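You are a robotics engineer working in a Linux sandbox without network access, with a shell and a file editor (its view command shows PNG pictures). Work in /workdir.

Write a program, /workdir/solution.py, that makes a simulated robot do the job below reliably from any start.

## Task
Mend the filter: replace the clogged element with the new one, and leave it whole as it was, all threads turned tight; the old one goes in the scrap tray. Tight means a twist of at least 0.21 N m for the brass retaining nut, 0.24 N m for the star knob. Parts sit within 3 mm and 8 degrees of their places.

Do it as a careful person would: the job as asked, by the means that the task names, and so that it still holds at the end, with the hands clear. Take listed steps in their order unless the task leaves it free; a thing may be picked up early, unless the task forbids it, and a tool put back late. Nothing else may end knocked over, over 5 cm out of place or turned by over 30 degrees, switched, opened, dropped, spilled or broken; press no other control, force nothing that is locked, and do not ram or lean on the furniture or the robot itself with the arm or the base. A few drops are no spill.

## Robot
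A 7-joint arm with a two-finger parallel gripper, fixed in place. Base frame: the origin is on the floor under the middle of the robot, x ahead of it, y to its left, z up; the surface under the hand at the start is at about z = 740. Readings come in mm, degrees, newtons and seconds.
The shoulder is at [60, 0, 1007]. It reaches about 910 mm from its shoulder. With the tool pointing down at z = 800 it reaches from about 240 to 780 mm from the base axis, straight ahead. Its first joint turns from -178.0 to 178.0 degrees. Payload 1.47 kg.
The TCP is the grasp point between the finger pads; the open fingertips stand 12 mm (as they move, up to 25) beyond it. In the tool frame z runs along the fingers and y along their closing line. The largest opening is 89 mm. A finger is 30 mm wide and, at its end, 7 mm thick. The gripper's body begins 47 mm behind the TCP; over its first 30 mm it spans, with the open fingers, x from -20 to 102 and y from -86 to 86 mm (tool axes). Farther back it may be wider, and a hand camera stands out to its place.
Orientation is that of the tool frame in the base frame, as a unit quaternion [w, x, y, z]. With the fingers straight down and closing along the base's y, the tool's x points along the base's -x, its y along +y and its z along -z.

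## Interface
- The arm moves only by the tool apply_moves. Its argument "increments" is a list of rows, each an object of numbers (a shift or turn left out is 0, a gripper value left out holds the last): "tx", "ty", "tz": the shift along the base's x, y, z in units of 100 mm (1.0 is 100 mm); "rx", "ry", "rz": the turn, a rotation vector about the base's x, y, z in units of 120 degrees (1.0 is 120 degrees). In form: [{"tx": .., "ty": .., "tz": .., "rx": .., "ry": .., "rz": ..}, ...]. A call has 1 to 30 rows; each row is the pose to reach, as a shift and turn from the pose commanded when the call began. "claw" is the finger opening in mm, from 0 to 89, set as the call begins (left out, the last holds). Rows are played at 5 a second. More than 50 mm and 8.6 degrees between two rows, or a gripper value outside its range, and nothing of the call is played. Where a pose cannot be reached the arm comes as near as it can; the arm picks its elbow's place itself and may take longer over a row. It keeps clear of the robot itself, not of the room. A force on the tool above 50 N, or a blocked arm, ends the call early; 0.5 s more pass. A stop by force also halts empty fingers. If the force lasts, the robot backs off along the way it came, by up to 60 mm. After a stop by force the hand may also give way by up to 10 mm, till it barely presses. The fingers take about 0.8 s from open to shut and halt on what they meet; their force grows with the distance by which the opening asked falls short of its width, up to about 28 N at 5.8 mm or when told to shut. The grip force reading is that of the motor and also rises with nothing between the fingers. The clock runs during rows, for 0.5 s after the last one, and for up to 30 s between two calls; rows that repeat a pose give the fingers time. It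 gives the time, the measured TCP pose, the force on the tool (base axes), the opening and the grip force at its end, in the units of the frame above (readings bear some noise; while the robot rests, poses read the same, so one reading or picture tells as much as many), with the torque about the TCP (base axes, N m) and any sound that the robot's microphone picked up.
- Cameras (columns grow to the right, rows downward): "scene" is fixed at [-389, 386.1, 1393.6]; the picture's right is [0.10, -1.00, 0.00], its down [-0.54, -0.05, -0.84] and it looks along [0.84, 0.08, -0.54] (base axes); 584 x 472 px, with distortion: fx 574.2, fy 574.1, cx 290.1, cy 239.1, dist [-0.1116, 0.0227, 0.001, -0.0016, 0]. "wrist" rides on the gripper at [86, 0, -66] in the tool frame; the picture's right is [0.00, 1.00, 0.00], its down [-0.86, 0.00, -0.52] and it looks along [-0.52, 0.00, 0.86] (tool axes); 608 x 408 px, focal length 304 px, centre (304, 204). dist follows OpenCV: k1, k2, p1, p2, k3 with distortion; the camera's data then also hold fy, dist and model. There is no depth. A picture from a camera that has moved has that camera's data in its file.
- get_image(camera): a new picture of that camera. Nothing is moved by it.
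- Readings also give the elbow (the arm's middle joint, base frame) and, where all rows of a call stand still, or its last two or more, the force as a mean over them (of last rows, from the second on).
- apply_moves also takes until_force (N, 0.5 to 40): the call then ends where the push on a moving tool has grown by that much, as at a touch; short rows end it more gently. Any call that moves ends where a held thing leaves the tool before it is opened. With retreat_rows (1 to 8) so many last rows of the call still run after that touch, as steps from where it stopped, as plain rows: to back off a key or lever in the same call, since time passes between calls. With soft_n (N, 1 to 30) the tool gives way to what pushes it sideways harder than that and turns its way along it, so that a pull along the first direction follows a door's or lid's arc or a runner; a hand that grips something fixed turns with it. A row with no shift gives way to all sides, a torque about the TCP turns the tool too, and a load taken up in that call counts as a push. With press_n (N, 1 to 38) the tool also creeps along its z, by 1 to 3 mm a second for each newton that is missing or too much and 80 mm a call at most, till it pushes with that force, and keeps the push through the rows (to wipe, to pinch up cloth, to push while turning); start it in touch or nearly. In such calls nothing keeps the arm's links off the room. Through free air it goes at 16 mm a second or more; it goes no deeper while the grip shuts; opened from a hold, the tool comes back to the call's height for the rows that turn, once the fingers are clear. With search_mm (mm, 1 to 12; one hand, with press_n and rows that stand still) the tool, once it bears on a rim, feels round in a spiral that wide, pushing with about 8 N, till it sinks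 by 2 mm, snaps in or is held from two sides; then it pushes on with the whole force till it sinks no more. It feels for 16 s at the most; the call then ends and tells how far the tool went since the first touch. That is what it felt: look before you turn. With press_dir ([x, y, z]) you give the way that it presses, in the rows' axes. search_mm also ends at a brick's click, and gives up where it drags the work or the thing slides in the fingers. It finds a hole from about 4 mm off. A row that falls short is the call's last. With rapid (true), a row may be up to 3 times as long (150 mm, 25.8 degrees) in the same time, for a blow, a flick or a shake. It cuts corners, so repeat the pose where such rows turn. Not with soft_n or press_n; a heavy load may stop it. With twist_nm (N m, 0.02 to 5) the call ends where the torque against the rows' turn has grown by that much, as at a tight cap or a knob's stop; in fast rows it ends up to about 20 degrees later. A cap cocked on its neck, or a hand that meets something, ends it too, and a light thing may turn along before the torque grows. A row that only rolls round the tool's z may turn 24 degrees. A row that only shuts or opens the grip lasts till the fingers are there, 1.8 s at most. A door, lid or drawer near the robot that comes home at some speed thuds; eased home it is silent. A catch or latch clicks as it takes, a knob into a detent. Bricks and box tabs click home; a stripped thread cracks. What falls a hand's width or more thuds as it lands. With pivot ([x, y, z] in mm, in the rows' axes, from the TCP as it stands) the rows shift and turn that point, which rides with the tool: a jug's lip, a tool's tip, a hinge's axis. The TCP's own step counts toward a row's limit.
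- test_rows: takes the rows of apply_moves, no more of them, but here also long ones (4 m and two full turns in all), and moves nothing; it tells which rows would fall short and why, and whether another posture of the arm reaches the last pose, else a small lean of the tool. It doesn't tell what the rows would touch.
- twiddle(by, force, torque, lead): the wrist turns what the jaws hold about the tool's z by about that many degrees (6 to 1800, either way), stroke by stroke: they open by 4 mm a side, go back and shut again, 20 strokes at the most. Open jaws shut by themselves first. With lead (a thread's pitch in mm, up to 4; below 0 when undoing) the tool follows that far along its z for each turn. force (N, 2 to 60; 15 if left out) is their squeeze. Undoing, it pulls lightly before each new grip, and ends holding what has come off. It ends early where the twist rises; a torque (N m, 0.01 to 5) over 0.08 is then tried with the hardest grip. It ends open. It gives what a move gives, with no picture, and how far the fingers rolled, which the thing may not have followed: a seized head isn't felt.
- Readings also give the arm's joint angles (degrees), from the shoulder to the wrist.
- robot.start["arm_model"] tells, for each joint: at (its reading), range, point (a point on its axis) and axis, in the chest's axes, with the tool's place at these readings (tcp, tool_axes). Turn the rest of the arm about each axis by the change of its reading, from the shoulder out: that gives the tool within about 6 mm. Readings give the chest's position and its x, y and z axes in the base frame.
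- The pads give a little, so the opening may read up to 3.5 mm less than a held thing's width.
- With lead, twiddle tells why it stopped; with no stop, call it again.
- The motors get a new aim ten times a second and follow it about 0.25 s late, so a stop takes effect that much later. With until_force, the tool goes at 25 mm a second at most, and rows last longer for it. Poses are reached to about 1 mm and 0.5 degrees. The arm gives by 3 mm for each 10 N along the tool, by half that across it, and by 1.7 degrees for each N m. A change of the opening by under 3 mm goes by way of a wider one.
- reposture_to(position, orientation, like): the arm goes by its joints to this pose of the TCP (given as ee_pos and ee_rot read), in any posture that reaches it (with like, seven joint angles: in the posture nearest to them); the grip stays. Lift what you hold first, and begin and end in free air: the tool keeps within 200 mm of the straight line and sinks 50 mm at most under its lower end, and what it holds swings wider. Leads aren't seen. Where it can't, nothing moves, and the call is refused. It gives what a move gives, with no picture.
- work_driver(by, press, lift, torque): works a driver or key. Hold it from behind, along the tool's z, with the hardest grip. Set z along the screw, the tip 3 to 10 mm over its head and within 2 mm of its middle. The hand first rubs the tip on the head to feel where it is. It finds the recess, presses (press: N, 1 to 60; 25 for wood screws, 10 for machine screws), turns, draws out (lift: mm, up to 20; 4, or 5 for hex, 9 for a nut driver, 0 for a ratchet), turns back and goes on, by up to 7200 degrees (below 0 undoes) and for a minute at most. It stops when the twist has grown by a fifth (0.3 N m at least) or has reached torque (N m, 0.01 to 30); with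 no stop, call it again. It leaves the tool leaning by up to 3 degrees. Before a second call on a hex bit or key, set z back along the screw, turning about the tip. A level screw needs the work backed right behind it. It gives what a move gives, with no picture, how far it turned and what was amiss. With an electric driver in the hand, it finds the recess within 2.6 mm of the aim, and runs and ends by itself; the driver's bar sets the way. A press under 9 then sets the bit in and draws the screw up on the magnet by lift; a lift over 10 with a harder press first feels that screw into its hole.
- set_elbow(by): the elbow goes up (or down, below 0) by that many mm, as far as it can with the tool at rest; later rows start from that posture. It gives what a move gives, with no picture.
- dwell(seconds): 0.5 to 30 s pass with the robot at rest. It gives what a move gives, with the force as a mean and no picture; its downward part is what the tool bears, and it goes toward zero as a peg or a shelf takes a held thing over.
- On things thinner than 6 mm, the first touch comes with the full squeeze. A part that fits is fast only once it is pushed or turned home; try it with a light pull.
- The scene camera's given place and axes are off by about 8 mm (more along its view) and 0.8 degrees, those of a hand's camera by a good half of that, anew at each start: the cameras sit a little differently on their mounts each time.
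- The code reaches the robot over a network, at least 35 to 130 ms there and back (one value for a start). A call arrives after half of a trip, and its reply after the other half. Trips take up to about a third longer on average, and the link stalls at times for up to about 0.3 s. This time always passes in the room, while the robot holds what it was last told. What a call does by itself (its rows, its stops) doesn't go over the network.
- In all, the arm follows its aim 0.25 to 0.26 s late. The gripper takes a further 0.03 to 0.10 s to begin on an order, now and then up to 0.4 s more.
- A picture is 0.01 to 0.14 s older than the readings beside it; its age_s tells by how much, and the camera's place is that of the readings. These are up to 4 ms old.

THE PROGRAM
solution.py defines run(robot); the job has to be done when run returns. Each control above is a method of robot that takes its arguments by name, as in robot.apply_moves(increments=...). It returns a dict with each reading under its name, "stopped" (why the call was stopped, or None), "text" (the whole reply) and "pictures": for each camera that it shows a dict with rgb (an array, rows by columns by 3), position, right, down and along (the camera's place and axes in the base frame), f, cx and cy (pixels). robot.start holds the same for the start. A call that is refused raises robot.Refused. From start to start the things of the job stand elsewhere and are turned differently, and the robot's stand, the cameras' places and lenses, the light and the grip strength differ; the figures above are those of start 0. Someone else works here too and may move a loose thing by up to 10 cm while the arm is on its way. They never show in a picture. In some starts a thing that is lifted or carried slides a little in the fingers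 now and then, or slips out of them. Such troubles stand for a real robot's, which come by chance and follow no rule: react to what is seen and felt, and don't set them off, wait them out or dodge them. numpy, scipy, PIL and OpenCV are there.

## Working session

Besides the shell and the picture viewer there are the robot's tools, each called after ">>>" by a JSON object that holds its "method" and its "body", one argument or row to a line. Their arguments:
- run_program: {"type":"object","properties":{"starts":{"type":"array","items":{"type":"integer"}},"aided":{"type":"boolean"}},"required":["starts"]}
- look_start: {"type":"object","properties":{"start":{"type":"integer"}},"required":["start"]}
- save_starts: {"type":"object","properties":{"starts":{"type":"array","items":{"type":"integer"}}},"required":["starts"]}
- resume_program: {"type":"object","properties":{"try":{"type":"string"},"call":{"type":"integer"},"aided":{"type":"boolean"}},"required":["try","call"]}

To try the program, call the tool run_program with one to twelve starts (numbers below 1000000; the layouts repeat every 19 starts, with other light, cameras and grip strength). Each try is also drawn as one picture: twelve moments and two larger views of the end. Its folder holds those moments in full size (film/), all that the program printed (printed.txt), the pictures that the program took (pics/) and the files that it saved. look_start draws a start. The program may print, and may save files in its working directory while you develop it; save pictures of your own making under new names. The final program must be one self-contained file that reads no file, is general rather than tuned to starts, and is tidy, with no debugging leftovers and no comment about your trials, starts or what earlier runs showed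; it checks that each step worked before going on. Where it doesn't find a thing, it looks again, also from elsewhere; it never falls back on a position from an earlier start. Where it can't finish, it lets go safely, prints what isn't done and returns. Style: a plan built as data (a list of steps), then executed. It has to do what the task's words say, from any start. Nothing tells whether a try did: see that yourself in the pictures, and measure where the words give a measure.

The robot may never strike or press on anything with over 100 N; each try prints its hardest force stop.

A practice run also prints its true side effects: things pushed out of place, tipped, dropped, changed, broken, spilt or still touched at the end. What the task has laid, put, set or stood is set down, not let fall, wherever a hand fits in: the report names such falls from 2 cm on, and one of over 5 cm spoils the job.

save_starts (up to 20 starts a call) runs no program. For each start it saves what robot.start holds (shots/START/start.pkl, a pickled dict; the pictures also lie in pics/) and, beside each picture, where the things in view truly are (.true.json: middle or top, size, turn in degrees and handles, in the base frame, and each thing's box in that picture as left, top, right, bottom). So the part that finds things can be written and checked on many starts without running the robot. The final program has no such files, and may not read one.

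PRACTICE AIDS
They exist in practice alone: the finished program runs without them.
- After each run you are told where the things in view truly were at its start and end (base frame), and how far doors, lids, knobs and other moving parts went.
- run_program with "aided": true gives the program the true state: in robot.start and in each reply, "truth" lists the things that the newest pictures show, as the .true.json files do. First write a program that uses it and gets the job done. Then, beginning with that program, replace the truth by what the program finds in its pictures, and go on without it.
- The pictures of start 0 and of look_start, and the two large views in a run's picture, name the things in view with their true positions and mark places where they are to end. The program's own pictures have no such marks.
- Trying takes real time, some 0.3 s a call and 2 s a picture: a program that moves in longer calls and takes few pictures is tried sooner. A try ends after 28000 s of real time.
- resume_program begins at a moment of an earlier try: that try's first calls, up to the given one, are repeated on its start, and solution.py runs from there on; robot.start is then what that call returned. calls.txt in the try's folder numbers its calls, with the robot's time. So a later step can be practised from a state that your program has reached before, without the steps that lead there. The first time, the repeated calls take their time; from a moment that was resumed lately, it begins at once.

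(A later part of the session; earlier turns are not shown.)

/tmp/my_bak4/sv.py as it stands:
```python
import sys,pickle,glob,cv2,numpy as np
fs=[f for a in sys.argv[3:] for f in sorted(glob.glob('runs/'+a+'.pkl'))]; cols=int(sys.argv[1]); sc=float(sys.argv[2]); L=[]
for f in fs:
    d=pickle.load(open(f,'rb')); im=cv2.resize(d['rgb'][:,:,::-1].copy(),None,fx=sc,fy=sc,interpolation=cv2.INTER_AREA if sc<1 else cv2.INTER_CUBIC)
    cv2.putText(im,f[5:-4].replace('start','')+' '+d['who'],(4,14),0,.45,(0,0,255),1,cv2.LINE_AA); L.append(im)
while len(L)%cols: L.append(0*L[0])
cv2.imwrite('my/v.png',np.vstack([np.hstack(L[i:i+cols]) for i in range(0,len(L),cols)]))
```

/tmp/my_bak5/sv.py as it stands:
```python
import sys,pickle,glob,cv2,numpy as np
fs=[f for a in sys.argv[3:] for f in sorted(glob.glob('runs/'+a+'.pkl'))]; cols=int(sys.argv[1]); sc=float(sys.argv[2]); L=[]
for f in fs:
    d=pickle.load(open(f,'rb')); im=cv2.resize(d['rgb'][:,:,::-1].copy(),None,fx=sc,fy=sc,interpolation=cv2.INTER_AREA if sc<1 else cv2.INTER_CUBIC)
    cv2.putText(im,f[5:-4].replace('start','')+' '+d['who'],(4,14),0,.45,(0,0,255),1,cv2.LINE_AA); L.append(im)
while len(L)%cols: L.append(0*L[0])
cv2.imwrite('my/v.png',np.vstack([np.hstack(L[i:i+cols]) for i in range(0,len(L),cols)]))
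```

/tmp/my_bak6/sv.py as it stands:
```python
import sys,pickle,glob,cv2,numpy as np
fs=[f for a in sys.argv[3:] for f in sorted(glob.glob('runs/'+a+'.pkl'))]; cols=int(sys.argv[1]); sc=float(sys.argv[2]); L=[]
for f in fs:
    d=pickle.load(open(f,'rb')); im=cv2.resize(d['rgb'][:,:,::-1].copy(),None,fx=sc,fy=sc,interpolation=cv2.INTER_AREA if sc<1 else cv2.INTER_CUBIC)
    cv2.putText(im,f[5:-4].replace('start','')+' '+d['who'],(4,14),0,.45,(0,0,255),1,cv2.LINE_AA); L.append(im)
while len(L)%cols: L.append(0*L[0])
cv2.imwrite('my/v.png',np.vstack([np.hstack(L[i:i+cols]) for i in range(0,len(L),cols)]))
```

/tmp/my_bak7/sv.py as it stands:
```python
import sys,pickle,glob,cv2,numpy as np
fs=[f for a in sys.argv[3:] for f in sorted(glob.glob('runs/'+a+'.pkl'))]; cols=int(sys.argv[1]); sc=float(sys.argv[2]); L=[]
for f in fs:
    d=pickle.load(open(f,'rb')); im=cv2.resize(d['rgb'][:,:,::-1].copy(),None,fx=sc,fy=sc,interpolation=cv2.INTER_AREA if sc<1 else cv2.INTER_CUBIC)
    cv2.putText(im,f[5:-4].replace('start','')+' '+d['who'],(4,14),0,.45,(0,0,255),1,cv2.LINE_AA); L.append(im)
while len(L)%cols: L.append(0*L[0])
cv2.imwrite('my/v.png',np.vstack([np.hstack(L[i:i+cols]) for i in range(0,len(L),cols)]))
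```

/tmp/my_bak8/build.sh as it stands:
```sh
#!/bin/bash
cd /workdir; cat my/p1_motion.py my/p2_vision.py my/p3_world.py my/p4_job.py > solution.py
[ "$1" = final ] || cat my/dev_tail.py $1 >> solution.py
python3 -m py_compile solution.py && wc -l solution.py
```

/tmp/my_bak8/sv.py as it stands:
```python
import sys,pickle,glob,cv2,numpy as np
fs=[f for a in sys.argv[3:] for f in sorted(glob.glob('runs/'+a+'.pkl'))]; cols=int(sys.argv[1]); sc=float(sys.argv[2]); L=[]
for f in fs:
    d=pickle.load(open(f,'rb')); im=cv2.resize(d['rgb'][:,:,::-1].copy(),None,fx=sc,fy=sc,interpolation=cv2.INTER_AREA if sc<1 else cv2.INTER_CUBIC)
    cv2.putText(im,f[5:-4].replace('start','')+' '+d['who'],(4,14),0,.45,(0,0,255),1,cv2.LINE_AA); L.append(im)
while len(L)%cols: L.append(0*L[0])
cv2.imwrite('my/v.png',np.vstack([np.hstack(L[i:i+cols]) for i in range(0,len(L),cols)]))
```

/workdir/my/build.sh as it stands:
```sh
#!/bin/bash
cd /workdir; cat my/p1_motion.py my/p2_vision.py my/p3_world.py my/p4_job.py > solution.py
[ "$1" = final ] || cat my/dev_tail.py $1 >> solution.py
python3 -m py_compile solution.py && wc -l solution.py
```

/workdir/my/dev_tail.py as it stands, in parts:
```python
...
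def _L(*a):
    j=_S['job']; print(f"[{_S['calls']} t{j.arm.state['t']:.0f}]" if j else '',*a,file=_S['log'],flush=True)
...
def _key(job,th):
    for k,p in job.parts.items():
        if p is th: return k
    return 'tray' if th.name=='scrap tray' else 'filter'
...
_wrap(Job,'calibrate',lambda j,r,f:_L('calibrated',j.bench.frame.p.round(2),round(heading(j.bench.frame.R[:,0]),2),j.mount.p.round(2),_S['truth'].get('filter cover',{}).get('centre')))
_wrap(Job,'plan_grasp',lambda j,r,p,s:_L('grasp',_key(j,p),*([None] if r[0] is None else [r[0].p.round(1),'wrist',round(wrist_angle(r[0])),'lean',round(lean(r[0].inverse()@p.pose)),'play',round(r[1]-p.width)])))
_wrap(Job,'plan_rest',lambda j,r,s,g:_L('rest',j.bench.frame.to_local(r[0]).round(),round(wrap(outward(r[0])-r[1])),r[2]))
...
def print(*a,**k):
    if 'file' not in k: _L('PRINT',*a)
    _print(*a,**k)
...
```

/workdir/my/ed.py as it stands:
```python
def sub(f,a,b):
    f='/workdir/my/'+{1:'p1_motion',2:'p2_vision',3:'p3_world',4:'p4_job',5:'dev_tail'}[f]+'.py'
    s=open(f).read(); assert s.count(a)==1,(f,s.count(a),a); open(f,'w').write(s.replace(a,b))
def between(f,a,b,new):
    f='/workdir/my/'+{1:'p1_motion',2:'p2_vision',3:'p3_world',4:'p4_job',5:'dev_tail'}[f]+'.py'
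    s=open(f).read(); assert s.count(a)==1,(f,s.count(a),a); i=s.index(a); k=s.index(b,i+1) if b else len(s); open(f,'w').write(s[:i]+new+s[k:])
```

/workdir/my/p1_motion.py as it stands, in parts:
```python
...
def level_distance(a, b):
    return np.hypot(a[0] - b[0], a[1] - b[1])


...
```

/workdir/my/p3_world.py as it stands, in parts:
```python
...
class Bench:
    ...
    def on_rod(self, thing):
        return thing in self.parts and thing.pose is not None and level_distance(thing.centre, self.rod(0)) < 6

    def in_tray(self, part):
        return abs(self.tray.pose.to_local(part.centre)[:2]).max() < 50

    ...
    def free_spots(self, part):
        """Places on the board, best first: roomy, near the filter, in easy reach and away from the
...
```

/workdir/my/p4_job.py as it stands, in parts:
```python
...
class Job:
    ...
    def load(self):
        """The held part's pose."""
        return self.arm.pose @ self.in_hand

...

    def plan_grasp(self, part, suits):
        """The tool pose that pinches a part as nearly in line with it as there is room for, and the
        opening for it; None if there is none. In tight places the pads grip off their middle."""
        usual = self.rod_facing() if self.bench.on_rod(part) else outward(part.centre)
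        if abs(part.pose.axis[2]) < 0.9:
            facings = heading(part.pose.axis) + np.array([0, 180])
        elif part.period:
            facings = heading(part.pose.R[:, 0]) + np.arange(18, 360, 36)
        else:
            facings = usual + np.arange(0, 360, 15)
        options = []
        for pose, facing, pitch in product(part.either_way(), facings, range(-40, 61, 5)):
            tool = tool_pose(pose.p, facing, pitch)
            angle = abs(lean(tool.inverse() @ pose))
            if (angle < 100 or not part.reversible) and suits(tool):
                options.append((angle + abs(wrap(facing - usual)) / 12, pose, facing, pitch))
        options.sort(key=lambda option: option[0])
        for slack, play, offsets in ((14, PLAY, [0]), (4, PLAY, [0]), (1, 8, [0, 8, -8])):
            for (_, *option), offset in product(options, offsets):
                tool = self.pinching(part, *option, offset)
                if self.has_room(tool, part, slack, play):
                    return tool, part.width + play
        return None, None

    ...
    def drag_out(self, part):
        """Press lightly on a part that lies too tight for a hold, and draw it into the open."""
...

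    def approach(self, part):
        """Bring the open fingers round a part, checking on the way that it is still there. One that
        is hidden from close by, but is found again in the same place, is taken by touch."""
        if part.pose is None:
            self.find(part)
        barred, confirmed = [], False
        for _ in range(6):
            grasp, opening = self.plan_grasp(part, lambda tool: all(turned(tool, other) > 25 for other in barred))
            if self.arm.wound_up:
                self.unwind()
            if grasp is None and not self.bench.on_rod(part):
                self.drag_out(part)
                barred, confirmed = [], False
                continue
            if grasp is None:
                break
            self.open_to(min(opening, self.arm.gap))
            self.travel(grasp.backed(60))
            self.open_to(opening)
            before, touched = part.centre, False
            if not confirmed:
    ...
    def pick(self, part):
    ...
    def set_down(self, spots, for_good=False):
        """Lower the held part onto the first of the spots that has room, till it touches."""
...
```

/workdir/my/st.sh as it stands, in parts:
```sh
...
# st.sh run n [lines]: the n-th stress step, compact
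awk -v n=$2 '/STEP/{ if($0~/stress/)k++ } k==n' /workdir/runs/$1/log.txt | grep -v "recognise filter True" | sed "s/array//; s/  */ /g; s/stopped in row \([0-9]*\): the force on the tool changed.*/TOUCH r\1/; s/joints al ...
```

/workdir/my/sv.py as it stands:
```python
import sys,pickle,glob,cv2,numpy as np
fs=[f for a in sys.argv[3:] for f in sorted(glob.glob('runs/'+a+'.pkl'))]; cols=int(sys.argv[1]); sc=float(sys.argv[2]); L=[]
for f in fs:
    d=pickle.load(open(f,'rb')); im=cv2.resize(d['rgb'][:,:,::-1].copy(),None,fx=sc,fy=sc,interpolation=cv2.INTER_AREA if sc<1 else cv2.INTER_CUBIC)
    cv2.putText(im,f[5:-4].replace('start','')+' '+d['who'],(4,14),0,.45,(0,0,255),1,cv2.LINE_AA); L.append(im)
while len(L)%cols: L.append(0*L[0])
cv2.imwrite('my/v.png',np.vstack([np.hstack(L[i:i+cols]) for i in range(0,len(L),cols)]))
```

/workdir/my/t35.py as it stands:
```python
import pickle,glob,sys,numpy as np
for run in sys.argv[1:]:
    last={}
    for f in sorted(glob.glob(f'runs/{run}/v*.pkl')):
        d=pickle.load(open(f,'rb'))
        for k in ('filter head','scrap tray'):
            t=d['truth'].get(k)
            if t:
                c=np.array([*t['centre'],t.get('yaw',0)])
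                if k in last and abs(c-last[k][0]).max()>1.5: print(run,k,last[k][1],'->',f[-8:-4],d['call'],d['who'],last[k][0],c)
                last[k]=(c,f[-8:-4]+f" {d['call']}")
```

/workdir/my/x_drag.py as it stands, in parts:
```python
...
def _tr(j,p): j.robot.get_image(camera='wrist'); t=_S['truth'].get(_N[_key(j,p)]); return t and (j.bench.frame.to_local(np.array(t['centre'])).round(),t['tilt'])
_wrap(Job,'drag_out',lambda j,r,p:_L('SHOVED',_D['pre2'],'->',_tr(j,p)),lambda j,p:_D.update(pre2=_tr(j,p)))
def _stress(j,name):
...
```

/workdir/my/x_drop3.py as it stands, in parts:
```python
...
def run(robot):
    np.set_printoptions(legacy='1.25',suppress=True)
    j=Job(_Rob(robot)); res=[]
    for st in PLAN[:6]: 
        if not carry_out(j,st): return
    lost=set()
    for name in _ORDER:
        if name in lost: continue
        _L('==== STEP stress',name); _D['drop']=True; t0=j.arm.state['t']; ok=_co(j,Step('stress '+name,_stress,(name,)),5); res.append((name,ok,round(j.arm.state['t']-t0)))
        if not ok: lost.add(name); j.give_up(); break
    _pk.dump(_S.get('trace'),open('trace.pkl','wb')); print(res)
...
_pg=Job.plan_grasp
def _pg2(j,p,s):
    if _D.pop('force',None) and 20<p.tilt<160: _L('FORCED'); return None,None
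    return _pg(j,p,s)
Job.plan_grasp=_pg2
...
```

```bash
cd /workdir; python3 - <<'E'
exec(open('my/ed.py').read())
sub(4,'''    def approach(self, part):
''','''    def make_room(self, part):
        """Move away another part that stands close by; if there is none, draw this one into the open."""
        loose = [other for other in self.parts.values() if other is not part and other.pose is not None
                 and not self.bench.on_rod(other) and not self.bench.in_tray(other)]
        for other in loose:
            if level_distance(other.centre, part.centre) < 90 and self.plan_grasp(other)[0] is not None:
                self.pick(other)
                self.set_down([p for p in self.bench.free_spots(other) if level_distance(p, part.centre) > 120])
                return
        self.drag_out(part)

    def approach(self, part):
''')
sub(4,'''                self.drag_out(part)
                barred''','''                self.make_room(part)
                barred''')
sub(4,'def plan_grasp(self, part, suits):','def plan_grasp(self, part, suits=lambda tool: True):')
sub(5,"lambda j,r,p,s:_L('grasp'","lambda j,r,p,*s:_L('grasp'")
s=open('my/x_drop3.py').read()
s=s.replace("def _pg2(j,p,s):","def _pg2(j,p,*s):").replace("return _pg(j,p,s)","return _pg(j,p,*s)").replace("'shove'","'drag_out'").replace("(name,)),5)","(name,)),10)")
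s=s.replace("and 20<p.tilt<160:","and (20<p.tilt<160 or any(q is not p and q.pose is not None and level_distance(q.centre,p.centre)<90 for q in j.parts.values())):")
s+="\n_wrap(Job,'make_room',None,lambda j,p:_L('MAKEROOM',_key(j,p)))\n"
open('my/x_drop3.py','w').write(s)
E
my/build.sh my/x_drop3.py; sed -n '/def approach/,/def shut_on/p' my/p4_job.py
```

```text
1833 solution.py
    def approach(self, part):
        """Bring the open fingers round a part, checking on the way that it is still there. One that
        is hidden from close by, but is found again in the same place, is taken by touch."""
        if part.pose is None:
            self.find(part)
        barred, confirmed = [], False
        for _ in range(6):
            grasp, opening = self.plan_grasp(part, lambda tool: all(turned(tool, other) > 25 for other in barred))
            if self.arm.wound_up:
                self.unwind()
            if grasp is None and not self.bench.on_rod(part):
                self.make_room(part)
                barred, confirmed = [], False
                continue
            if grasp is None:
                break
            self.open_to(min(opening, self.arm.gap))
            self.travel(grasp.backed(60))
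            self.open_to(opening)
            before, touched = part.centre, False
            if not confirmed:
                self.find(part)
                grasp, opening = self.plan_grasp(part, lambda tool: turned(tool, self.arm.aim) < 20)
            if grasp is not None and np.linalg.norm(grasp.backed(60).p - self.arm.aim.p) < 15:
                self.open_to(opening)
                self.travel(grasp.backed(45), settle=0)
                before = part.centre
                touched = self.move(grasp, step=5, settle=2, until_force=5)
                if touched and np.linalg.norm(self.arm.pose.p - grasp.p) < 4.5:
                    touched = self.move(self.arm.aim.backed(2.5), settle=2)
                if not touched and (confirmed or self.bench.recognise(part, self.look())
                                    and level_distance(part.centre, before) < 3):
                    return
                self.move(grasp.backed(60), step=20, settle=2)
                self.find(part)
            confirmed = level_distance(part.centre, before) < 3
            if touched and confirmed:
                barred.append(grasp)
        raise Trouble(f"the fingers do not get round the {part.name}")

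    def shut_on(self, part):
```

>>> {"method": "run_program", "body": {
  "starts": [1013,2005,2010,2003,2009,2011,2012,1007],
  "aided": true
}}

```text
start 1013: the program ran to its end; ended at 1692 s after 905 calls; force stops 1, the hardest at 56 N; side effects: fl bowl on the floor; picture: runs/033_start1013/film.png
truly, at the start (base frame, mm): element middle [279.0, 569.0, 786.0], turned -94.0 degrees; filter cover middle [240.0, 453.0, 835.0], turned -45.0 degrees; star knob middle [240.0, 453.0, 891.0], turned -45.0 degrees; scrap tray top [445.0, 382.0, 762.0], turned -45.0 degrees; scrap tray middle [445.0, 382.0, 773.0], turned -45.0 degrees; filter head middle [240.0, 453.0, 829.0], turned -45.0 degrees; filter kit board middle [255.0, 467.0, 749.0], turned -45.0 degrees
truly, at the end (base frame, mm): element middle [284.0, 565.0, 786.0], turned -98.0 degrees; brass retaining nut middle [149.0, 573.0, 766.0], turned -144.0 degrees; star knob middle [352.0, 494.0, 769.0], turned 95.0 degrees; clogged element middle [445.0, 381.0, 790.0], turned -135.0 degrees; scrap tray top [446.0, 382.0, 762.0], turned -45.0 degrees; filter head middle [239.0, 450.0, 829.0], turned -45.0 degrees; filter kit board middle [254.0, 467.0, 749.0], turned -45.0 degrees; knurled collet nut middle [42.0, 792.0, 752.0], turned 135.0 degrees; knurled collet nut middle [89.0, 839.0, 752.0], turned 135.0 degrees; white banded end mill middle [7.0, 854.0, 781.0], turned -45.0 degrees; knurled collet nut middle [136.0, 885.0, 752.0], turned 135.0 degrees; yellow banded spot drill middle [41.0, 888.0, 781.0], turned -45.0 degrees; filter leaflet middle [474.0, 716.0, 873.0], turned -26.0 degrees; red banded ball mill middle [75.0, 922.0, 781.0], turned -45.0 degrees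; scrap tray middle [446.0, 382.0, 773.0], turned -45.0 degrees; knurled collet nut middle [182.0, 932.0, 752.0], turned 135.0 degrees
unscrew the retaining nut: the retaining nut slipped out of the fingers
put the clogged element in the scrap tray: the clogged element slipped out of the fingers
stress nut: the retaining nut slipped out of the fingers
stress knob: the star knob slipped out of the fingers
stress nut: the retaining nut slipped out of the fingers
stress knob: the star knob slipped out of the fingers
stress nut: the retaining nut slipped out of the fingers
stress nut: the retaining nut slipped out of the fingers
stress knob: the star knob slipped out of the fingers
stress knob: the cover slipped out of the fingers
stress knob: the arm was stopped: stopped in row 10: the force on the tool passed its limit at 56 N (the readings are from after the stop); the commanded pose is now the measured one
stress new: the new element slipped out of the fingers
stress nut: the retaining nut slipped out of the fingers
[('nut', True, 180), ('knob', True, 174), ('nut', True, 115), ('knob', True, 92), ('nut', True, 120), ('knob', True, 278), ('new', True, 81), ('nut', True, 174)]

start 2005: the program ran to its end; ended at 1798 s after 957 calls; force stops 0; side effects: none; picture: runs/033_start2005/film.png
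truly, at the start (base frame, mm): element middle [217.0, 804.0, 759.0], turned 131.0 degrees; filter cover middle [170.0, 523.0, 835.0], turned -45.0 degrees; star knob middle [170.0, 523.0, 891.0], turned -45.0 degrees; scrap tray top [375.0, 453.0, 762.0], turned -45.0 degrees; filter head middle [170.0, 523.0, 829.0], turned -45.0 degrees; filter kit board middle [184.0, 537.0, 749.0], turned -45.0 degrees
truly, at the end (base frame, mm): element middle [241.0, 419.0, 786.0], turned 171.0 degrees; filter cover middle [78.0, 645.0, 803.0], turned -91.0 degrees; brass retaining nut middle [299.0, 547.0, 766.0], turned 65.0 degrees; star knob middle [246.0, 600.0, 769.0], turned -107.0 degrees; clogged element middle [375.0, 453.0, 790.0], turned -125.0 degrees; scrap tray top [375.0, 453.0, 762.0], turned -45.0 degrees; scrap tray middle [375.0, 453.0, 773.0], turned -45.0 degrees; filter kit board middle [184.0, 537.0, 749.0], turned -45.0 degrees; filter head middle [170.0, 523.0, 829.0], turned -45.0 degrees; filter leaflet middle [440.0, 796.0, 873.0], turned -60.0 degrees
stress nut: the retaining nut slipped out of the fingers
stress knob: the star knob slipped out of the fingers
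stress nut: the retaining nut slipped out of the fingers
stress knob: the star knob slipped out of the fingers
stress nut: the retaining nut slipped out of the fingers
stress knob: the star knob slipped out of the fingers
stress new: the new element slipped out of the fingers
stress nut: the retaining nut slipped out of the fingers
[('nut', True, 102), ('knob', True, 300), ('nut', True, 115), ('knob', True, 266), ('nut', True, 99), ('knob', True, 270), ('new', True, 152), ('nut', True, 120)]

start 2010: the program ran to its end; ended at 1945 s after 999 calls; force stops 2, the hardest at 52 N; side effects: fl head was pushed out of place; picture: runs/033_start2010/film.png
truly, at the start (base frame, mm): element middle [490.0, 386.0, 786.0], turned 99.0 degrees; filter cover middle [440.0, 250.0, 835.0], turned -90.0 degrees; star knob middle [440.0, 250.0, 891.0], turned -90.0 degrees; scrap tray top [535.0, 55.0, 762.0], turned -90.0 degrees; filter head middle [440.0, 250.0, 829.0], turned -90.0 degrees
truly, at the end (base frame, mm): element middle [549.0, 326.0, 786.0], turned -176.0 degrees; filter cover middle [461.0, 200.0, 803.0], turned -150.0 degrees; brass retaining nut middle [460.0, 351.0, 766.0], turned 140.0 degrees; star knob middle [459.0, 425.0, 769.0], turned 11.0 degrees; clogged element middle [541.0, 22.0, 790.0], turned -156.0 degrees; scrap tray top [542.0, 23.0, 762.0], turned -72.0 degrees; filter kit board middle [460.0, 250.0, 749.0], turned -90.0 degrees; filter head middle [390.0, 107.0, 829.0], turned -63.0 degrees; knurled collet nut middle [540.0, 630.0, 752.0], turned 90.0 degrees; scrap tray middle [542.0, 23.0, 773.0], turned -72.0 degrees; white banded end mill middle [559.0, 699.0, 781.0], turned -90.0 degrees; yellow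 banded spot drill middle [607.0, 699.0, 781.0], turned -90.0 degrees; filter leaflet middle [819.0, 155.0, 873.0], turned -109.0 degrees; knurled collet nut middle [738.0, 630.0, 752.0], turned 90.0 degrees; yellow collet middle [559.0, 751.0, 760.0], turned -90.0 degrees; blue collet middle [607.0, 751.0, 760.0], turned -90.0 degrees
stress nut: the retaining nut slipped out of the fingers
stress knob: the star knob slipped out of the fingers
stress knob: the new element slipped out of the fingers
stress nut: the retaining nut slipped out of the fingers
stress knob: the star knob slipped out of the fingers
stress nut: the retaining nut slipped out of the fingers
stress knob: the star knob slipped out of the fingers
stress new: the arm was stopped: stopped in row 21: the force on the tool passed its limit at 52 N (the readings are from after the stop); the commanded pose is now the measured one
stress new: the new element slipped out of the fingers
stress nut: the retaining nut slipped out of the fingers
stress nut: the retaining nut slipped out of the fingers
[('nut', True, 248), ('knob', True, 109), ('nut', True, 258), ('knob', True, 189), ('nut', True, 84), ('knob', True, 188), ('new', True, 326), ('nut', True, 142)]

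start 2003: the program ran to its end; ended at 2180 s after 1047 calls; force stops 0; side effects: none; picture: runs/033_start2003/film.png
truly, at the start (base frame, mm): element middle [148.0, 589.0, 786.0], turned 123.0 degrees; filter cover middle [240.0, 523.0, 835.0], turned -45.0 degrees; star knob middle [240.0, 523.0, 891.0], turned -45.0 degrees; scrap tray top [445.0, 453.0, 762.0], turned -45.0 degrees; scrap tray middle [445.0, 453.0, 773.0], turned -45.0 degrees; filter head middle [240.0, 523.0, 829.0], turned -45.0 degrees; filter kit board middle [255.0, 537.0, 749.0], turned -45.0 degrees
truly, at the end (base frame, mm): element middle [116.0, 612.0, 786.0], turned 48.0 degrees; brass retaining nut middle [312.0, 418.0, 766.0], turned 65.0 degrees; star knob middle [212.0, 673.0, 769.0], turned -139.0 degrees; clogged element middle [447.0, 453.0, 790.0], turned -139.0 degrees; scrap tray top [446.0, 453.0, 762.0], turned -45.0 degrees; filter head middle [241.0, 523.0, 829.0], turned -45.0 degrees; scrap tray middle [446.0, 453.0, 773.0], turned -45.0 degrees; filter kit board middle [255.0, 537.0, 749.0], turned -45.0 degrees; filter leaflet middle [391.0, 835.0, 873.0], turned -57.0 degrees
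stress nut: the retaining nut slipped out of the fingers
stress knob: the star knob slipped out of the fingers
stress knob: the star knob is nowhere to be seen
stress nut: the retaining nut slipped out of the fingers
stress nut: the retaining nut slipped out of the fingers
stress knob: the star knob slipped out of the fingers
stress nut: the retaining nut slipped out of the fingers
stress nut: the retaining nut slipped out of the fingers
stress knob: the star knob slipped out of the fingers
stress new: the new element slipped out of the fingers
stress nut: the retaining nut slipped out of the fingers
[('nut', True, 82), ('knob', True, 404), ('nut', True, 225), ('knob', True, 193), ('nut', True, 335), ('knob', True, 229), ('new', True, 179), ('nut', True, 137)]

start 2009: the program ran to its end; ended at 2080 s after 1108 calls; force stops 0; side effects: none; picture: runs/033_start2009/film.png
truly, at the start (base frame, mm): element middle [243.0, 724.0, 786.0], turned -123.0 degrees; filter cover middle [205.0, 559.0, 835.0], turned -45.0 degrees; star knob middle [205.0, 559.0, 891.0], turned -45.0 degrees; scrap tray top [410.0, 488.0, 762.0], turned -45.0 degrees; filter head middle [205.0, 559.0, 829.0], turned -45.0 degrees; scrap tray middle [410.0, 488.0, 773.0], turned -45.0 degrees
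truly, at the end (base frame, mm): element middle [264.0, 654.0, 786.0], turned -122.0 degrees; filter cover middle [114.0, 679.0, 803.0], turned -94.0 degrees; brass retaining nut middle [277.0, 454.0, 766.0], turned 174.0 degrees; star knob middle [335.0, 582.0, 769.0], turned 172.0 degrees; clogged element middle [411.0, 488.0, 790.0], turned -126.0 degrees; scrap tray top [410.0, 488.0, 762.0], turned -45.0 degrees; filter head middle [205.0, 558.0, 829.0], turned -45.0 degrees; scrap tray middle [410.0, 488.0, 773.0], turned -45.0 degrees; filter kit board middle [219.0, 573.0, 749.0], turned -45.0 degrees; filter leaflet middle [435.0, 784.0, 873.0], turned -47.0 degrees
stress nut: the retaining nut slipped out of the fingers
stress nut: the retaining nut slipped out of the fingers
stress knob: the star knob slipped out of the fingers
stress nut: the retaining nut slipped out of the fingers
stress nut: the retaining nut slipped out of the fingers
stress knob: the star knob slipped out of the fingers
stress nut: the retaining nut slipped out of the fingers
stress nut: the retaining nut slipped out of the fingers
stress knob: the star knob slipped out of the fingers
stress new: the new element slipped out of the fingers
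stress nut: the retaining nut slipped out of the fingers
stress nut: the retaining nut slipped out of the fingers
[('nut', True, 291), ('knob', True, 88), ('nut', True, 261), ('knob', True, 287), ('nut', True, 222), ('knob', True, 188), ('new', True, 126), ('nut', True, 241)]

start 2011: the program ran to its end; ended at 1653 s after 900 calls; force stops 0; side effects: none; picture: runs/033_start2011/film.png
truly, at the start (base frame, mm): element middle [589.0, 228.0, 786.0], turned 95.0 degrees; filter cover middle [440.0, 150.0, 835.0], turned -90.0 degrees; star knob middle [440.0, 150.0, 891.0], turned -90.0 degrees; scrap tray top [535.0, -45.0, 762.0], turned -90.0 degrees; filter head middle [440.0, 150.0, 829.0], turned -90.0 degrees; scrap tray middle [535.0, -45.0, 773.0], turned -90.0 degrees; filter kit board middle [460.0, 150.0, 749.0], turned -90.0 degrees
truly, at the end (base frame, mm): element middle [525.0, 376.0, 786.0], turned 118.0 degrees; filter cover middle [572.0, 102.0, 803.0], turned -169.0 degrees; brass retaining nut middle [459.0, 276.0, 766.0], turned -3.0 degrees; star knob middle [548.0, 251.0, 769.0], turned 135.0 degrees; clogged element middle [535.0, -46.0, 790.0], turned 174.0 degrees; filter head middle [440.0, 150.0, 829.0], turned -90.0 degrees; filter kit board middle [460.0, 150.0, 749.0], turned -90.0 degrees; scrap tray middle [535.0, -45.0, 773.0], turned -90.0 degrees; filter leaflet middle [798.0, 111.0, 873.0], turned -77.0 degrees
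stress nut: the retaining nut slipped out of the fingers
stress knob: the star knob slipped out of the fingers
stress nut: the retaining nut slipped out of the fingers
stress knob: the star knob slipped out of the fingers
stress nut: the retaining nut slipped out of the fingers
stress knob: the star knob slipped out of the fingers
stress new: the new element slipped out of the fingers
stress nut: the retaining nut slipped out of the fingers
[('nut', True, 165), ('knob', True, 175), ('nut', True, 231), ('knob', True, 180), ('nut', True, 109), ('knob', True, 225), ('new', True, 102), ('nut', True, 79)]

start 2012: the program ran to its end; ended at 1601 s after 829 calls; force stops 0; side effects: none; picture: runs/033_start2012/film.png
truly, at the start (base frame, mm): element middle [452.0, 219.0, 786.0], turned -34.0 degrees; filter cover middle [440.0, 100.0, 835.0], turned -90.0 degrees; star knob middle [440.0, 100.0, 891.0], turned -90.0 degrees; scrap tray top [535.0, -95.0, 762.0], turned -90.0 degrees; scrap tray middle [535.0, -95.0, 773.0], turned -90.0 degrees; filter head middle [440.0, 100.0, 829.0], turned -90.0 degrees; filter kit board middle [460.0, 100.0, 749.0], turned -90.0 degrees
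truly, at the end (base frame, mm): element middle [461.0, 226.0, 786.0], turned -35.0 degrees; filter cover middle [548.0, 325.0, 803.0], turned -147.0 degrees; brass retaining nut middle [570.0, 175.0, 766.0], turned 95.0 degrees; star knob middle [570.0, 75.0, 769.0], turned 9.0 degrees; clogged element middle [536.0, -96.0, 790.0], turned 169.0 degrees; scrap tray top [535.0, -95.0, 762.0], turned -90.0 degrees; filter kit board middle [460.0, 100.0, 749.0], turned -90.0 degrees; filter head middle [440.0, 100.0, 829.0], turned -90.0 degrees; filter leaflet middle [806.0, 71.0, 873.0], turned -104.0 degrees; scrap tray middle [535.0, -95.0, 773.0], turned -90.0 degrees; knurled collet nut middle [540.0, 480.0, 752.0], turned 90.0 degrees; knurled collet nut middle [606.0, 480.0, 752.0], turned 90.0 degrees; knurled collet nut middle [672.0, 480.0, 752.0], turned 90.0 degrees; knurled collet nut middle [738.0, 480.0, 752.0], turned 90.0 degrees; white banded end mill middle [559.0, 549.0, 781.0], turned -90.0 degrees; yellow banded spot drill middle [607.0, 549.0, 781.0], turned -90.0 degrees
stress nut: the retaining nut slipped out of the fingers
stress knob: the star knob slipped out of the fingers
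stress nut: the retaining nut slipped out of the fingers
stress knob: the star knob slipped out of the fingers
stress nut: the retaining nut slipped out of the fingers
stress knob: the star knob slipped out of the fingers
stress new: the new element slipped out of the fingers
stress nut: the retaining nut slipped out of the fingers
[('nut', True, 85), ('knob', True, 195), ('nut', True, 84), ('knob', True, 180), ('nut', True, 263), ('knob', True, 216), ('new', True, 86), ('nut', True, 91)]

start 1007: the program ran to its end; ended at 2373 s after 1264 calls; force stops 0; side effects: none; picture: runs/033_start1007/film.png
truly, at the start (base frame, mm): element middle [252.0, 593.0, 786.0], turned -9.0 degrees; filter cover middle [240.0, 453.0, 835.0], turned -45.0 degrees; star knob middle [240.0, 453.0, 891.0], turned -45.0 degrees; scrap tray top [445.0, 382.0, 762.0], turned -45.0 degrees; filter head middle [240.0, 453.0, 829.0], turned -45.0 degrees; filter kit board middle [255.0, 467.0, 749.0], turned -45.0 degrees
truly, at the end (base frame, mm): element middle [368.0, 511.0, 786.0], turned -18.0 degrees; filter cover middle [96.0, 594.0, 803.0], turned -94.0 degrees; brass retaining nut middle [266.0, 550.0, 766.0], turned 125.0 degrees; star knob middle [311.0, 348.0, 769.0], turned -163.0 degrees; clogged element middle [449.0, 383.0, 790.0], turned -137.0 degrees; scrap tray top [448.0, 382.0, 762.0], turned -45.0 degrees; filter kit board middle [255.0, 467.0, 749.0], turned -45.0 degrees; filter head middle [240.0, 445.0, 829.0], turned -40.0 degrees; scrap tray middle [448.0, 382.0, 773.0], turned -45.0 degrees; filter leaflet middle [449.0, 749.0, 873.0], turned -33.0 degrees; knurled collet nut middle [229.0, 979.0, 752.0], turned 135.0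 degrees
unscrew the retaining nut: the retaining nut slipped out of the fingers
unscrew the retaining nut: the retaining nut slipped out of the fingers
stress nut: the retaining nut slipped out of the fingers
stress knob: the star knob slipped out of the fingers
stress nut: the retaining nut slipped out of the fingers
stress nut: the retaining nut slipped out of the fingers
stress nut: the retaining nut slipped out of the fingers
stress knob: the star knob slipped out of the fingers
stress nut: the retaining nut slipped out of the fingers
stress nut: the retaining nut slipped out of the fingers
stress nut: the retaining nut slipped out of the fingers
stress nut: the retaining nut slipped out of the fingers
stress knob: the star knob slipped out of the fingers
stress knob: the retaining nut slipped out of the fingers
stress new: the new element slipped out of the fingers
stress nut: the retaining nut slipped out of the fingers
[('nut', True, 329), ('knob', True, 127), ('nut', True, 339), ('knob', True, 247), ('nut', True, 333), ('knob', True, 109), ('new', True, 106), ('nut', True, 282)]
```

```bash
cd /workdir; for r in runs/033_start*; do echo $r; grep "SHOVED\|MAKEROOM\|out of reach\|passed its" $r/log.txt | sed 's/  */ /g; s/\.0\b//g; s/array//g; s/joints allow.*//' | cut -c1-220; done; python3 my/t35.py $(ls runs | grep 033_)
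```

```text
runs/033_start1007
[301 t546] MAKEROOM nut
[474 t892] MAKEROOM knob
[488 t920] SHOVED ([327, 341, 772], 40) -> ([329, 351, 769], 0)
[654 t1240] MAKEROOM nut
[860 t1626] MAKEROOM nut
[1017 t1925] MAKEROOM knob
[1076 t2033] MAKEROOM new
[1201 t2257] MAKEROOM nut
runs/033_start1013
[384 t707] MAKEROOM knob
[399 t748] SHOVED ([161, 576, 772], 40) -> ([149, 568, 775], 90)
[471 t885] MAKEROOM nut
[650 t1210] MAKEROOM knob
[711 t1349] CALL apply_moves {} [12.2, 587, 859.5] F [-2, -0.1, -0.2] T -0.01 gap 52.5 | stopped in row 10: the force on the tool passed its limit at 56 N (the readings are from after the stop); the commanded pose is now
[711 t1351] PRINT stress knob: the arm was stopped: stopped in row 10: the force on the tool passed its limit at 56 N (the readings are from after the stop); the commanded pose is now the measured one
runs/033_start2003
[349 t801] MAKEROOM knob
[363 t841] SHOVED ([349, 449, 775], 90) -> ([329, 438, 769], 0)
[793 t1689] MAKEROOM knob
[807 t1726] SHOVED ([234, 406, 775], 90) -> ([257, 409, 775], 90)
[993 t2090] MAKEROOM nut
runs/033_start2005
[241 t419] MAKEROOM nut
[303 t520] MAKEROOM knob
[446 t820] MAKEROOM nut
[637 t1202] MAKEROOM nut
[699 t1300] MAKEROOM knob
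[713 t1329] SHOVED ([347, 740, 759], 136) -> ([348, 742, 759], 137)
[857 t1619] MAKEROOM new
[922 t1726] MAKEROOM nut
[936 t1760] SHOVED ([347, 566, 774], 90) -> ([335, 548, 766], 0)
runs/033_start2009
[267 t470] MAKEROOM nut
runs/033_start2010
[246 t448] MAKEROOM nut
[260 t483] SHOVED ([459, 84, 774], 90) -> ([451, 91, 774], 90)
[260 t483] MAKEROOM nut
[275 t519] SHOVED ([451, 91, 774], 90) -> ([438, 102, 774], 90)
[369 t696] MAKEROOM knob
[781 t1510] CALL apply_moves {} [422.3, 123.9, 897.7] F [-1.3, 0.5, 2.4] T 0 gap 40 | stopped in row 21: the force on the tool passed its limit at 52 N (the readings are from after the stop); the commanded pose is now th
[781 t1515] PRINT stress new: the arm was stopped: stopped in row 21: the force on the tool passed its limit at 52 N (the readings are from after the stop); the commanded pose is now the measured one
[784 t1520] CALL apply_moves {} [421.6, 123.1, 899.2] F [0.4, 0.4, 2.4] T -0.07 gap 40 | stopped in row 5: the force on the tool passed its limit at 50 N (the readings are from after the stop); the commanded pose is now 
[838 t1645] MAKEROOM new
runs/033_start2011
[248 t440] MAKEROOM nut
[262 t473] SHOVED ([600, 379, 774], 90) -> ([577, 361, 774], 90)
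[641 t1187] MAKEROOM nut
[705 t1296] MAKEROOM knob
[720 t1335] SHOVED ([508, 375, 772], 41) -> ([521, 363, 775], 90)
[814 t1518] MAKEROOM new
runs/033_start2012
[439 t813] MAKEROOM knob
[453 t852] SHOVED ([578, 194, 772], 40) -> ([571, 180, 775], 90)
[647 t1256] MAKEROOM knob
033_start1007 filter head v026 131 -> v027 193 seek/look [241. 452. 829. -45.] [239. 450. 829. -49.]
033_start1007 filter head v032 207 -> v033 224 seek/look [239. 450. 829. -49.] [239. 447. 829. -46.]
033_start1007 filter head v038 237 -> v039 246 inspect [239. 447. 829. -46.] [240. 445. 829. -40.]
033_start1007 scrap tray v254 1023 -> v255 1031 find/look [446. 383. 773. -46.] [448. 382. 773. -45.]
033_start2010 scrap tray v039 230 -> v040 239 seek/look [535.  55. 773. -90.] [538.  55. 773. -91.]
033_start2010 filter head v191 778 -> v192 789 seek/look [440. 250. 829. -90.] [390. 107. 829. -63.]
033_start2010 scrap tray v191 778 -> v192 789 seek/look [538.  55. 773. -91.] [542.  23. 773. -72.]
```

```bash
cd /workdir; show(){ awk -v a=$2 -v b=$3 '{n=substr($1,2)+0} n>=a&&n<=b' runs/$1/log.txt | sed "s/stopped in row \([0-9]*\): the force on the tool changed.*/TOUCH r\1/; s/joints allow.*//; s/  */ /g" | cut -c1-220; }; show 033_start1013 645 725; echo; show 033_start2010 755 790; python3 - <<'E'
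import pickle,numpy as np
for r,t0,t1 in (('033_start2010',1480,1525),):
    tr=pickle.load(open(f'runs/{r}/trace.pkl','rb'))
    print(r)
    for x in tr:
        if t0<x[0]<t1: print(round(x[0]),x[2],x[4],x[6],x[8],{k:v for k,v in x[1].items() if k in('claw','until_force')},(x[9] or '')[:30])
E
python3 my/sv.py 3 0.8 033_start2010/v18[7-9] 033_start2010/v19[0-2]
```

```text
[650 t1210] v158 guess3 knob 0.69 [(0.41, 0), (0.42, 40), (0.34, 90), (0.69, 180)] err [0.1 0.5 0.6] tilt 180.0/180 [108. 37. 11.]
[650 t1210] FORCED
[650 t1210] MAKEROOM knob
[650 t1210] grasp cover [369.8 474.3 838.1] wrist 0 lean 0 play 18
[650 t1210] grasp cover [369.8 474.3 838.1] wrist 0 lean 0 play 18
[653 t1222] v159 recognise cover True (0.68, 0) err [0.3 0.2 0.1] tilt 0.0/0 [ 75.4 106.7 -0. ] 
[653 t1222] grasp cover [369.3 474.2 838.1] wrist 0 lean 0 play 18
[656 t1227] v160 recognise cover True (0.74, 0) err [ 0. -0.4 0.1] tilt 0.0/0 [ 75.6 106. -0. ] 
[658 t1230] rest [-225. -90. 0.] 0 0
[659 t1230] CALL apply_moves {} [19.7, 550.5, 908.8] F [0.2, 0.4, -3.1] T 0.01 gap 0.0 | stopped in row 22: the held thing left the tool; the commanded pose is now the measured one | 
[659 t1236] PRINT stress knob: the cover slipped out of the fingers
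[662 t1240] grasp knob [340.8 402.3 787.2] wrist 72 lean 170 play 18
[664 t1247] v161 recognise knob True (0.71, 180) err [0.1 0.2 0.6] tilt 180.0/180 [108.7 36.6 23. ] 
[664 t1247] grasp knob [340.7 401.9 787.2] wrist 71 lean 170 play 18
[667 t1251] v162 recognise knob True (0.55, 180) err [-0.2 0.4 0.6] tilt 180.0/180 [108.4 36.6 23. ] 
[669 t1254] rest [125. -24. 0.] -60 180
[671 t1260] v163 inspect knob 0.94 was (array([-0.7, -0. , 8.2]), 170.2) now [-0.6 0. 8.2] 170.1 err [ 0.2 0.4 -0.6] tilt 179.7/179 gap 34.2
[671 t1260] rest [125. -24. 0.] -60 180
[673 t1266] CALL apply_moves {'until_force': 3} [311.9, 346.1, 789.5] F [-0.3, -0.7, -0.2] T 0.01 gap 34.2 | TOUCH r6
[683 t1283] v166 guess3 knob 0.81 [(0.32, 0), (0.38, 40), (0.31, 90), (0.81, 180)] err [-0.4 -0.1 0.6] tilt 180.0/180 [125. -24. 11.]
[684 t1283] RELEASE ([312.0, 347.0, 770.0], 179) ([312.0, 347.0, 769.0], 180)
[684 t1283] grasp knob [316.5 335.8 786.3] wrist -61 lean 120 play 18
[687 t1297] v167 recognise knob True (0.83, 180) err [-0.2 -0.4 0.6] tilt 180.0/180 [125.5 -24. 23. ] 
[687 t1297] grasp knob [316.7 335.5 786.3] wrist -61 lean 120 play 18
[690 t1301] v168 recognise knob True (0.81, 180) err [-0.4 -0.1 0.6] tilt 180.0/180 [125.1 -23.9 23. ] 
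[692 t1305] rest [-225. -24. 0.] 75 90
[695 t1314] v169 inspect knob 0.91 was (array([ 0.2, -0. , 12.6]), 120.0) now [ 0.7 -0. 12.2] 120.1 err [0.6 0.1 0.2] tilt 90.1/90 gap 34.3
[695 t1314] rest [-225. -24. 0.] 75 90
[697 t1318] CALL apply_moves {'until_force': 3} [81.0, 600.1, 787.3] F [-0.5, -1.2, -0.3] T 0.0 gap 34.3 | TOUCH r5
[708 t1339] v172 guess3 knob 0.65 [(0.27, 0), (0.31, 40), (0.65, 90), (0.23, 180), (0.65, 90), (0.28, 90)] err [0.1 0.3 0.1] tilt 90.0/90 [-221. -28. 17.]
[709 t1339] RELEASE ([64.0, 596.0, 776.0], 90) ([65.0, 590.0, 775.0], 90)
[709 t1339] grasp knob [ 45.9 585.6 786.3] wrist 78 lean 30 play 18
[711 t1349] CALL apply_moves {} [12.2, 587.0, 859.5] F [-2.0, -0.1, -0.2] T -0.01 gap 52.5 | stopped in row 10: the force on the tool passed its limit at 56 N (the readings are from after the stop); the commanded pose is
[711 t1351] PRINT stress knob: the arm was stopped: stopped in row 10: the force on the tool passed its limit at 56 N (the readings are from after the stop); the commanded pose is now the measured one
[714 t1356] grasp knob [ 45.9 585.6 786.3] wrist 78 lean 30 play 18
[717 t1359] v173 recognise knob True (0.7, 90) err [-0. 0.5 0.1] tilt 90.0/90 [-216.2 -17.4 17. ] 
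[717 t1359] grasp knob [ 46.1 584.5 786.3] wrist 74 lean 30 play 18
[720 t1363] v174 recognise knob True (0.66, 90) err [-0.1 0.5 0.1] tilt 90.0/90 [-215.7 -17.7 17. ] 
[722 t1367] rest [ 50. 108. 0.] 60 0
[724 t1373] v175 inspect knob 0.9 was (array([ 5.3, -0. , 32.8]), 29.5) now [ 5.4 -0.2 32.6] 29.4 err [0. 0.7 0.5] tilt 0.1/2 gap 36.3
[724 t1373] rest [ 50. 108. 0.] 60 0

[755 t1464] OVER ROD knob 2
[755 t1464] rest [-175. 20. 0.] 0 0
[757 t1468] v184 inspect knob 0.97 was (array([-0.2, -0.1, 28.1]), -0.1) now [ 0.1 -0.1 23.3] -0.2 err [-0.3 0.5 -0.6] tilt 0.3/1 gap 34.0
[757 t1468] rest [-175. 20. 0.] 0 0
[759 t1471] CALL apply_moves {'until_force': 3} [458.2, 424.9, 782.7] F [0.3, -0.6, 0.3] T 0.02 gap 34.0 | TOUCH r5
[763 t1476] v185 recognise knob True (0.82, 0) err [0.4 0.1 0.3] tilt 0.0/0 [-174.8 19.7 0. ] 
[764 t1476] RELEASE ([458.0, 425.0, 771.0], 1) ([458.0, 425.0, 769.0], 0)
[764 t1476] ==== STEP stress new
[765 t1476] v186 guess1 new 0.7 [(0.2, 0), (0.7, 90), (0.0, 0)] err [ 0.1 0.2 -0.2] tilt 90.0/90 [-85. 72. 20.]
[772 t1494] v189 guess3 new 0.79 [(0.13, 0), (0.76, 90), (0.76, 90), (0.79, 90)] err [-0.1 -0.9 -0.2] tilt 90.0/90 [-84. 72. 20.]
[772 t1494] grasp new [502.8 354.6 788.1] wrist 106 lean 45 play 18
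[775 t1502] v190 recognise new True (0.74, 90) err [-0.1 -0.9 -0.2] tilt 90.0/90 [-58.5 82.3 20. ] 
[775 t1502] grasp new [502.8 354.6 788.1] wrist 106 lean 45 play 18
[778 t1506] v191 recognise new True (0.79, 90) err [-0.1 -0.6 -0.2] tilt 90.0/90 [-58.7 82.3 20. ] 
[780 t1510] rest [125. -24. 0.] 105 0
[781 t1510] CALL apply_moves {} [422.3, 123.9, 897.7] F [-1.3, 0.5, 2.4] T 0.0 gap 40.0 | stopped in row 21: the force on the tool passed its limit at 52 N (the readings are from after the stop); the commanded pose is no
[781 t1515] PRINT stress new: the arm was stopped: stopped in row 21: the force on the tool passed its limit at 52 N (the readings are from after the stop); the commanded pose is now the measured one
[783 t1520] rest [125. -24. 0.] 105 0
[784 t1520] CALL apply_moves {} [421.6, 123.1, 899.2] F [0.4, 0.4, 2.4] T -0.07 gap 40.0 | stopped in row 5: the force on the tool passed its limit at 50 N (the readings are from after the stop); the commanded pose is no
[786 t1526] CALL apply_moves {'until_force': 3} [418.3, 125.7, 834.5] F [0.8, 0.8, 1.6] T 0.0 gap 39.6 | TOUCH r12
[789 t1533] v192 guess1 new 0.82 [(0.82, 0), (0.16, 90), (0.0, 0)] err [-0.1 0.5 -0.2] tilt 0.0/0 [98. 24. 28.]
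033_start2010
1483 [501.6, 345.3, 874.5] [0.6, 0.1, 0.8] 48.1 [-0.4, 30.0, 45.2, 102.3, -25.0, 58.0, -82.0] {} 
1484 [501.5, 345.1, 874.6] [0.1, -1.0, -0.4] 88.8 [-0.2, 30.1, 45.2, 102.0, -25.0, 58.4, -82.0] {'claw': 89.0} 
1489 [551.5, 365.8, 933.7] [0.2, 0.7, 0.2] 88.8 [17.7, 31.8, 25.6, 82.0, -14.2, 69.4, 8.2] {} 
1494 [501.6, 354.9, 872.8] [0.1, 0.3, -0.4] 88.8 [40.6, 28.8, 6.3, 94.2, -24.1, 66.2, 121.3] {} 
1499 [501.6, 354.9, 872.9] [-0.8, 1.1, -1.0] 57.9 [40.6, 28.8, 6.3, 94.2, -24.1, 66.2, 121.3] {'claw': 57.5} 
1502 [486.8, 393.5, 830.7] [-0.7, -0.8, 0.5] 57.9 [56.9, 50.8, 0.1, 69.9, -35.7, 88.8, 135.2] {} 
1503 [490.4, 384.5, 820.3] [0.1, -0.9, 0.6] 57.9 [56.2, 50.3, 0.0, 72.5, -36.2, 86.7, 135.2] {} 
1506 [502.9, 354.9, 788.4] [-0.7, -0.9, -0.8] 57.9 [53.9, 49.7, -0.9, 79.1, -37.5, 80.3, 136.6] {'until_force': 5} 
1508 [502.9, 355.0, 788.3] [-0.4, 0.9, 0.0] 40.0 [53.9, 49.7, -0.9, 79.1, -37.5, 80.3, 136.6] {'claw': 0.0} 
1510 [502.8, 354.5, 812.7] [-0.3, -0.6, -0.7] 40.0 [54.1, 47.2, -1.0, 79.4, -37.2, 82.1, 135.3] {'until_force': 12} 
1515 [422.3, 123.9, 897.7] [-1.3, 0.5, 2.4] 40.0 [22.9, -6.4, -25.8, 142.8, 49.7, 60.9, 51.9] {} stopped in row 21: the force o
1516 [422.4, 124.0, 897.5] [-0.2, 1.8, 2.4] 40.0 [22.9, -6.3, -25.9, 142.7, 49.7, 61.0, 52.1] {} 
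1520 [421.5, 123.4, 963.3] [0.4, -0.2, -0.1] 40.0 [21.2, -14.5, -24.4, 139.5, 42.9, 66.7, 62.4] {'until_force': 15} 
1522 [421.6, 123.1, 899.2] [0.4, 0.4, 2.4] 40.0 [21.8, -5.9, -25.4, 142.2, 49.7, 62.3, 51.1] {} stopped in row 5: the force on
```

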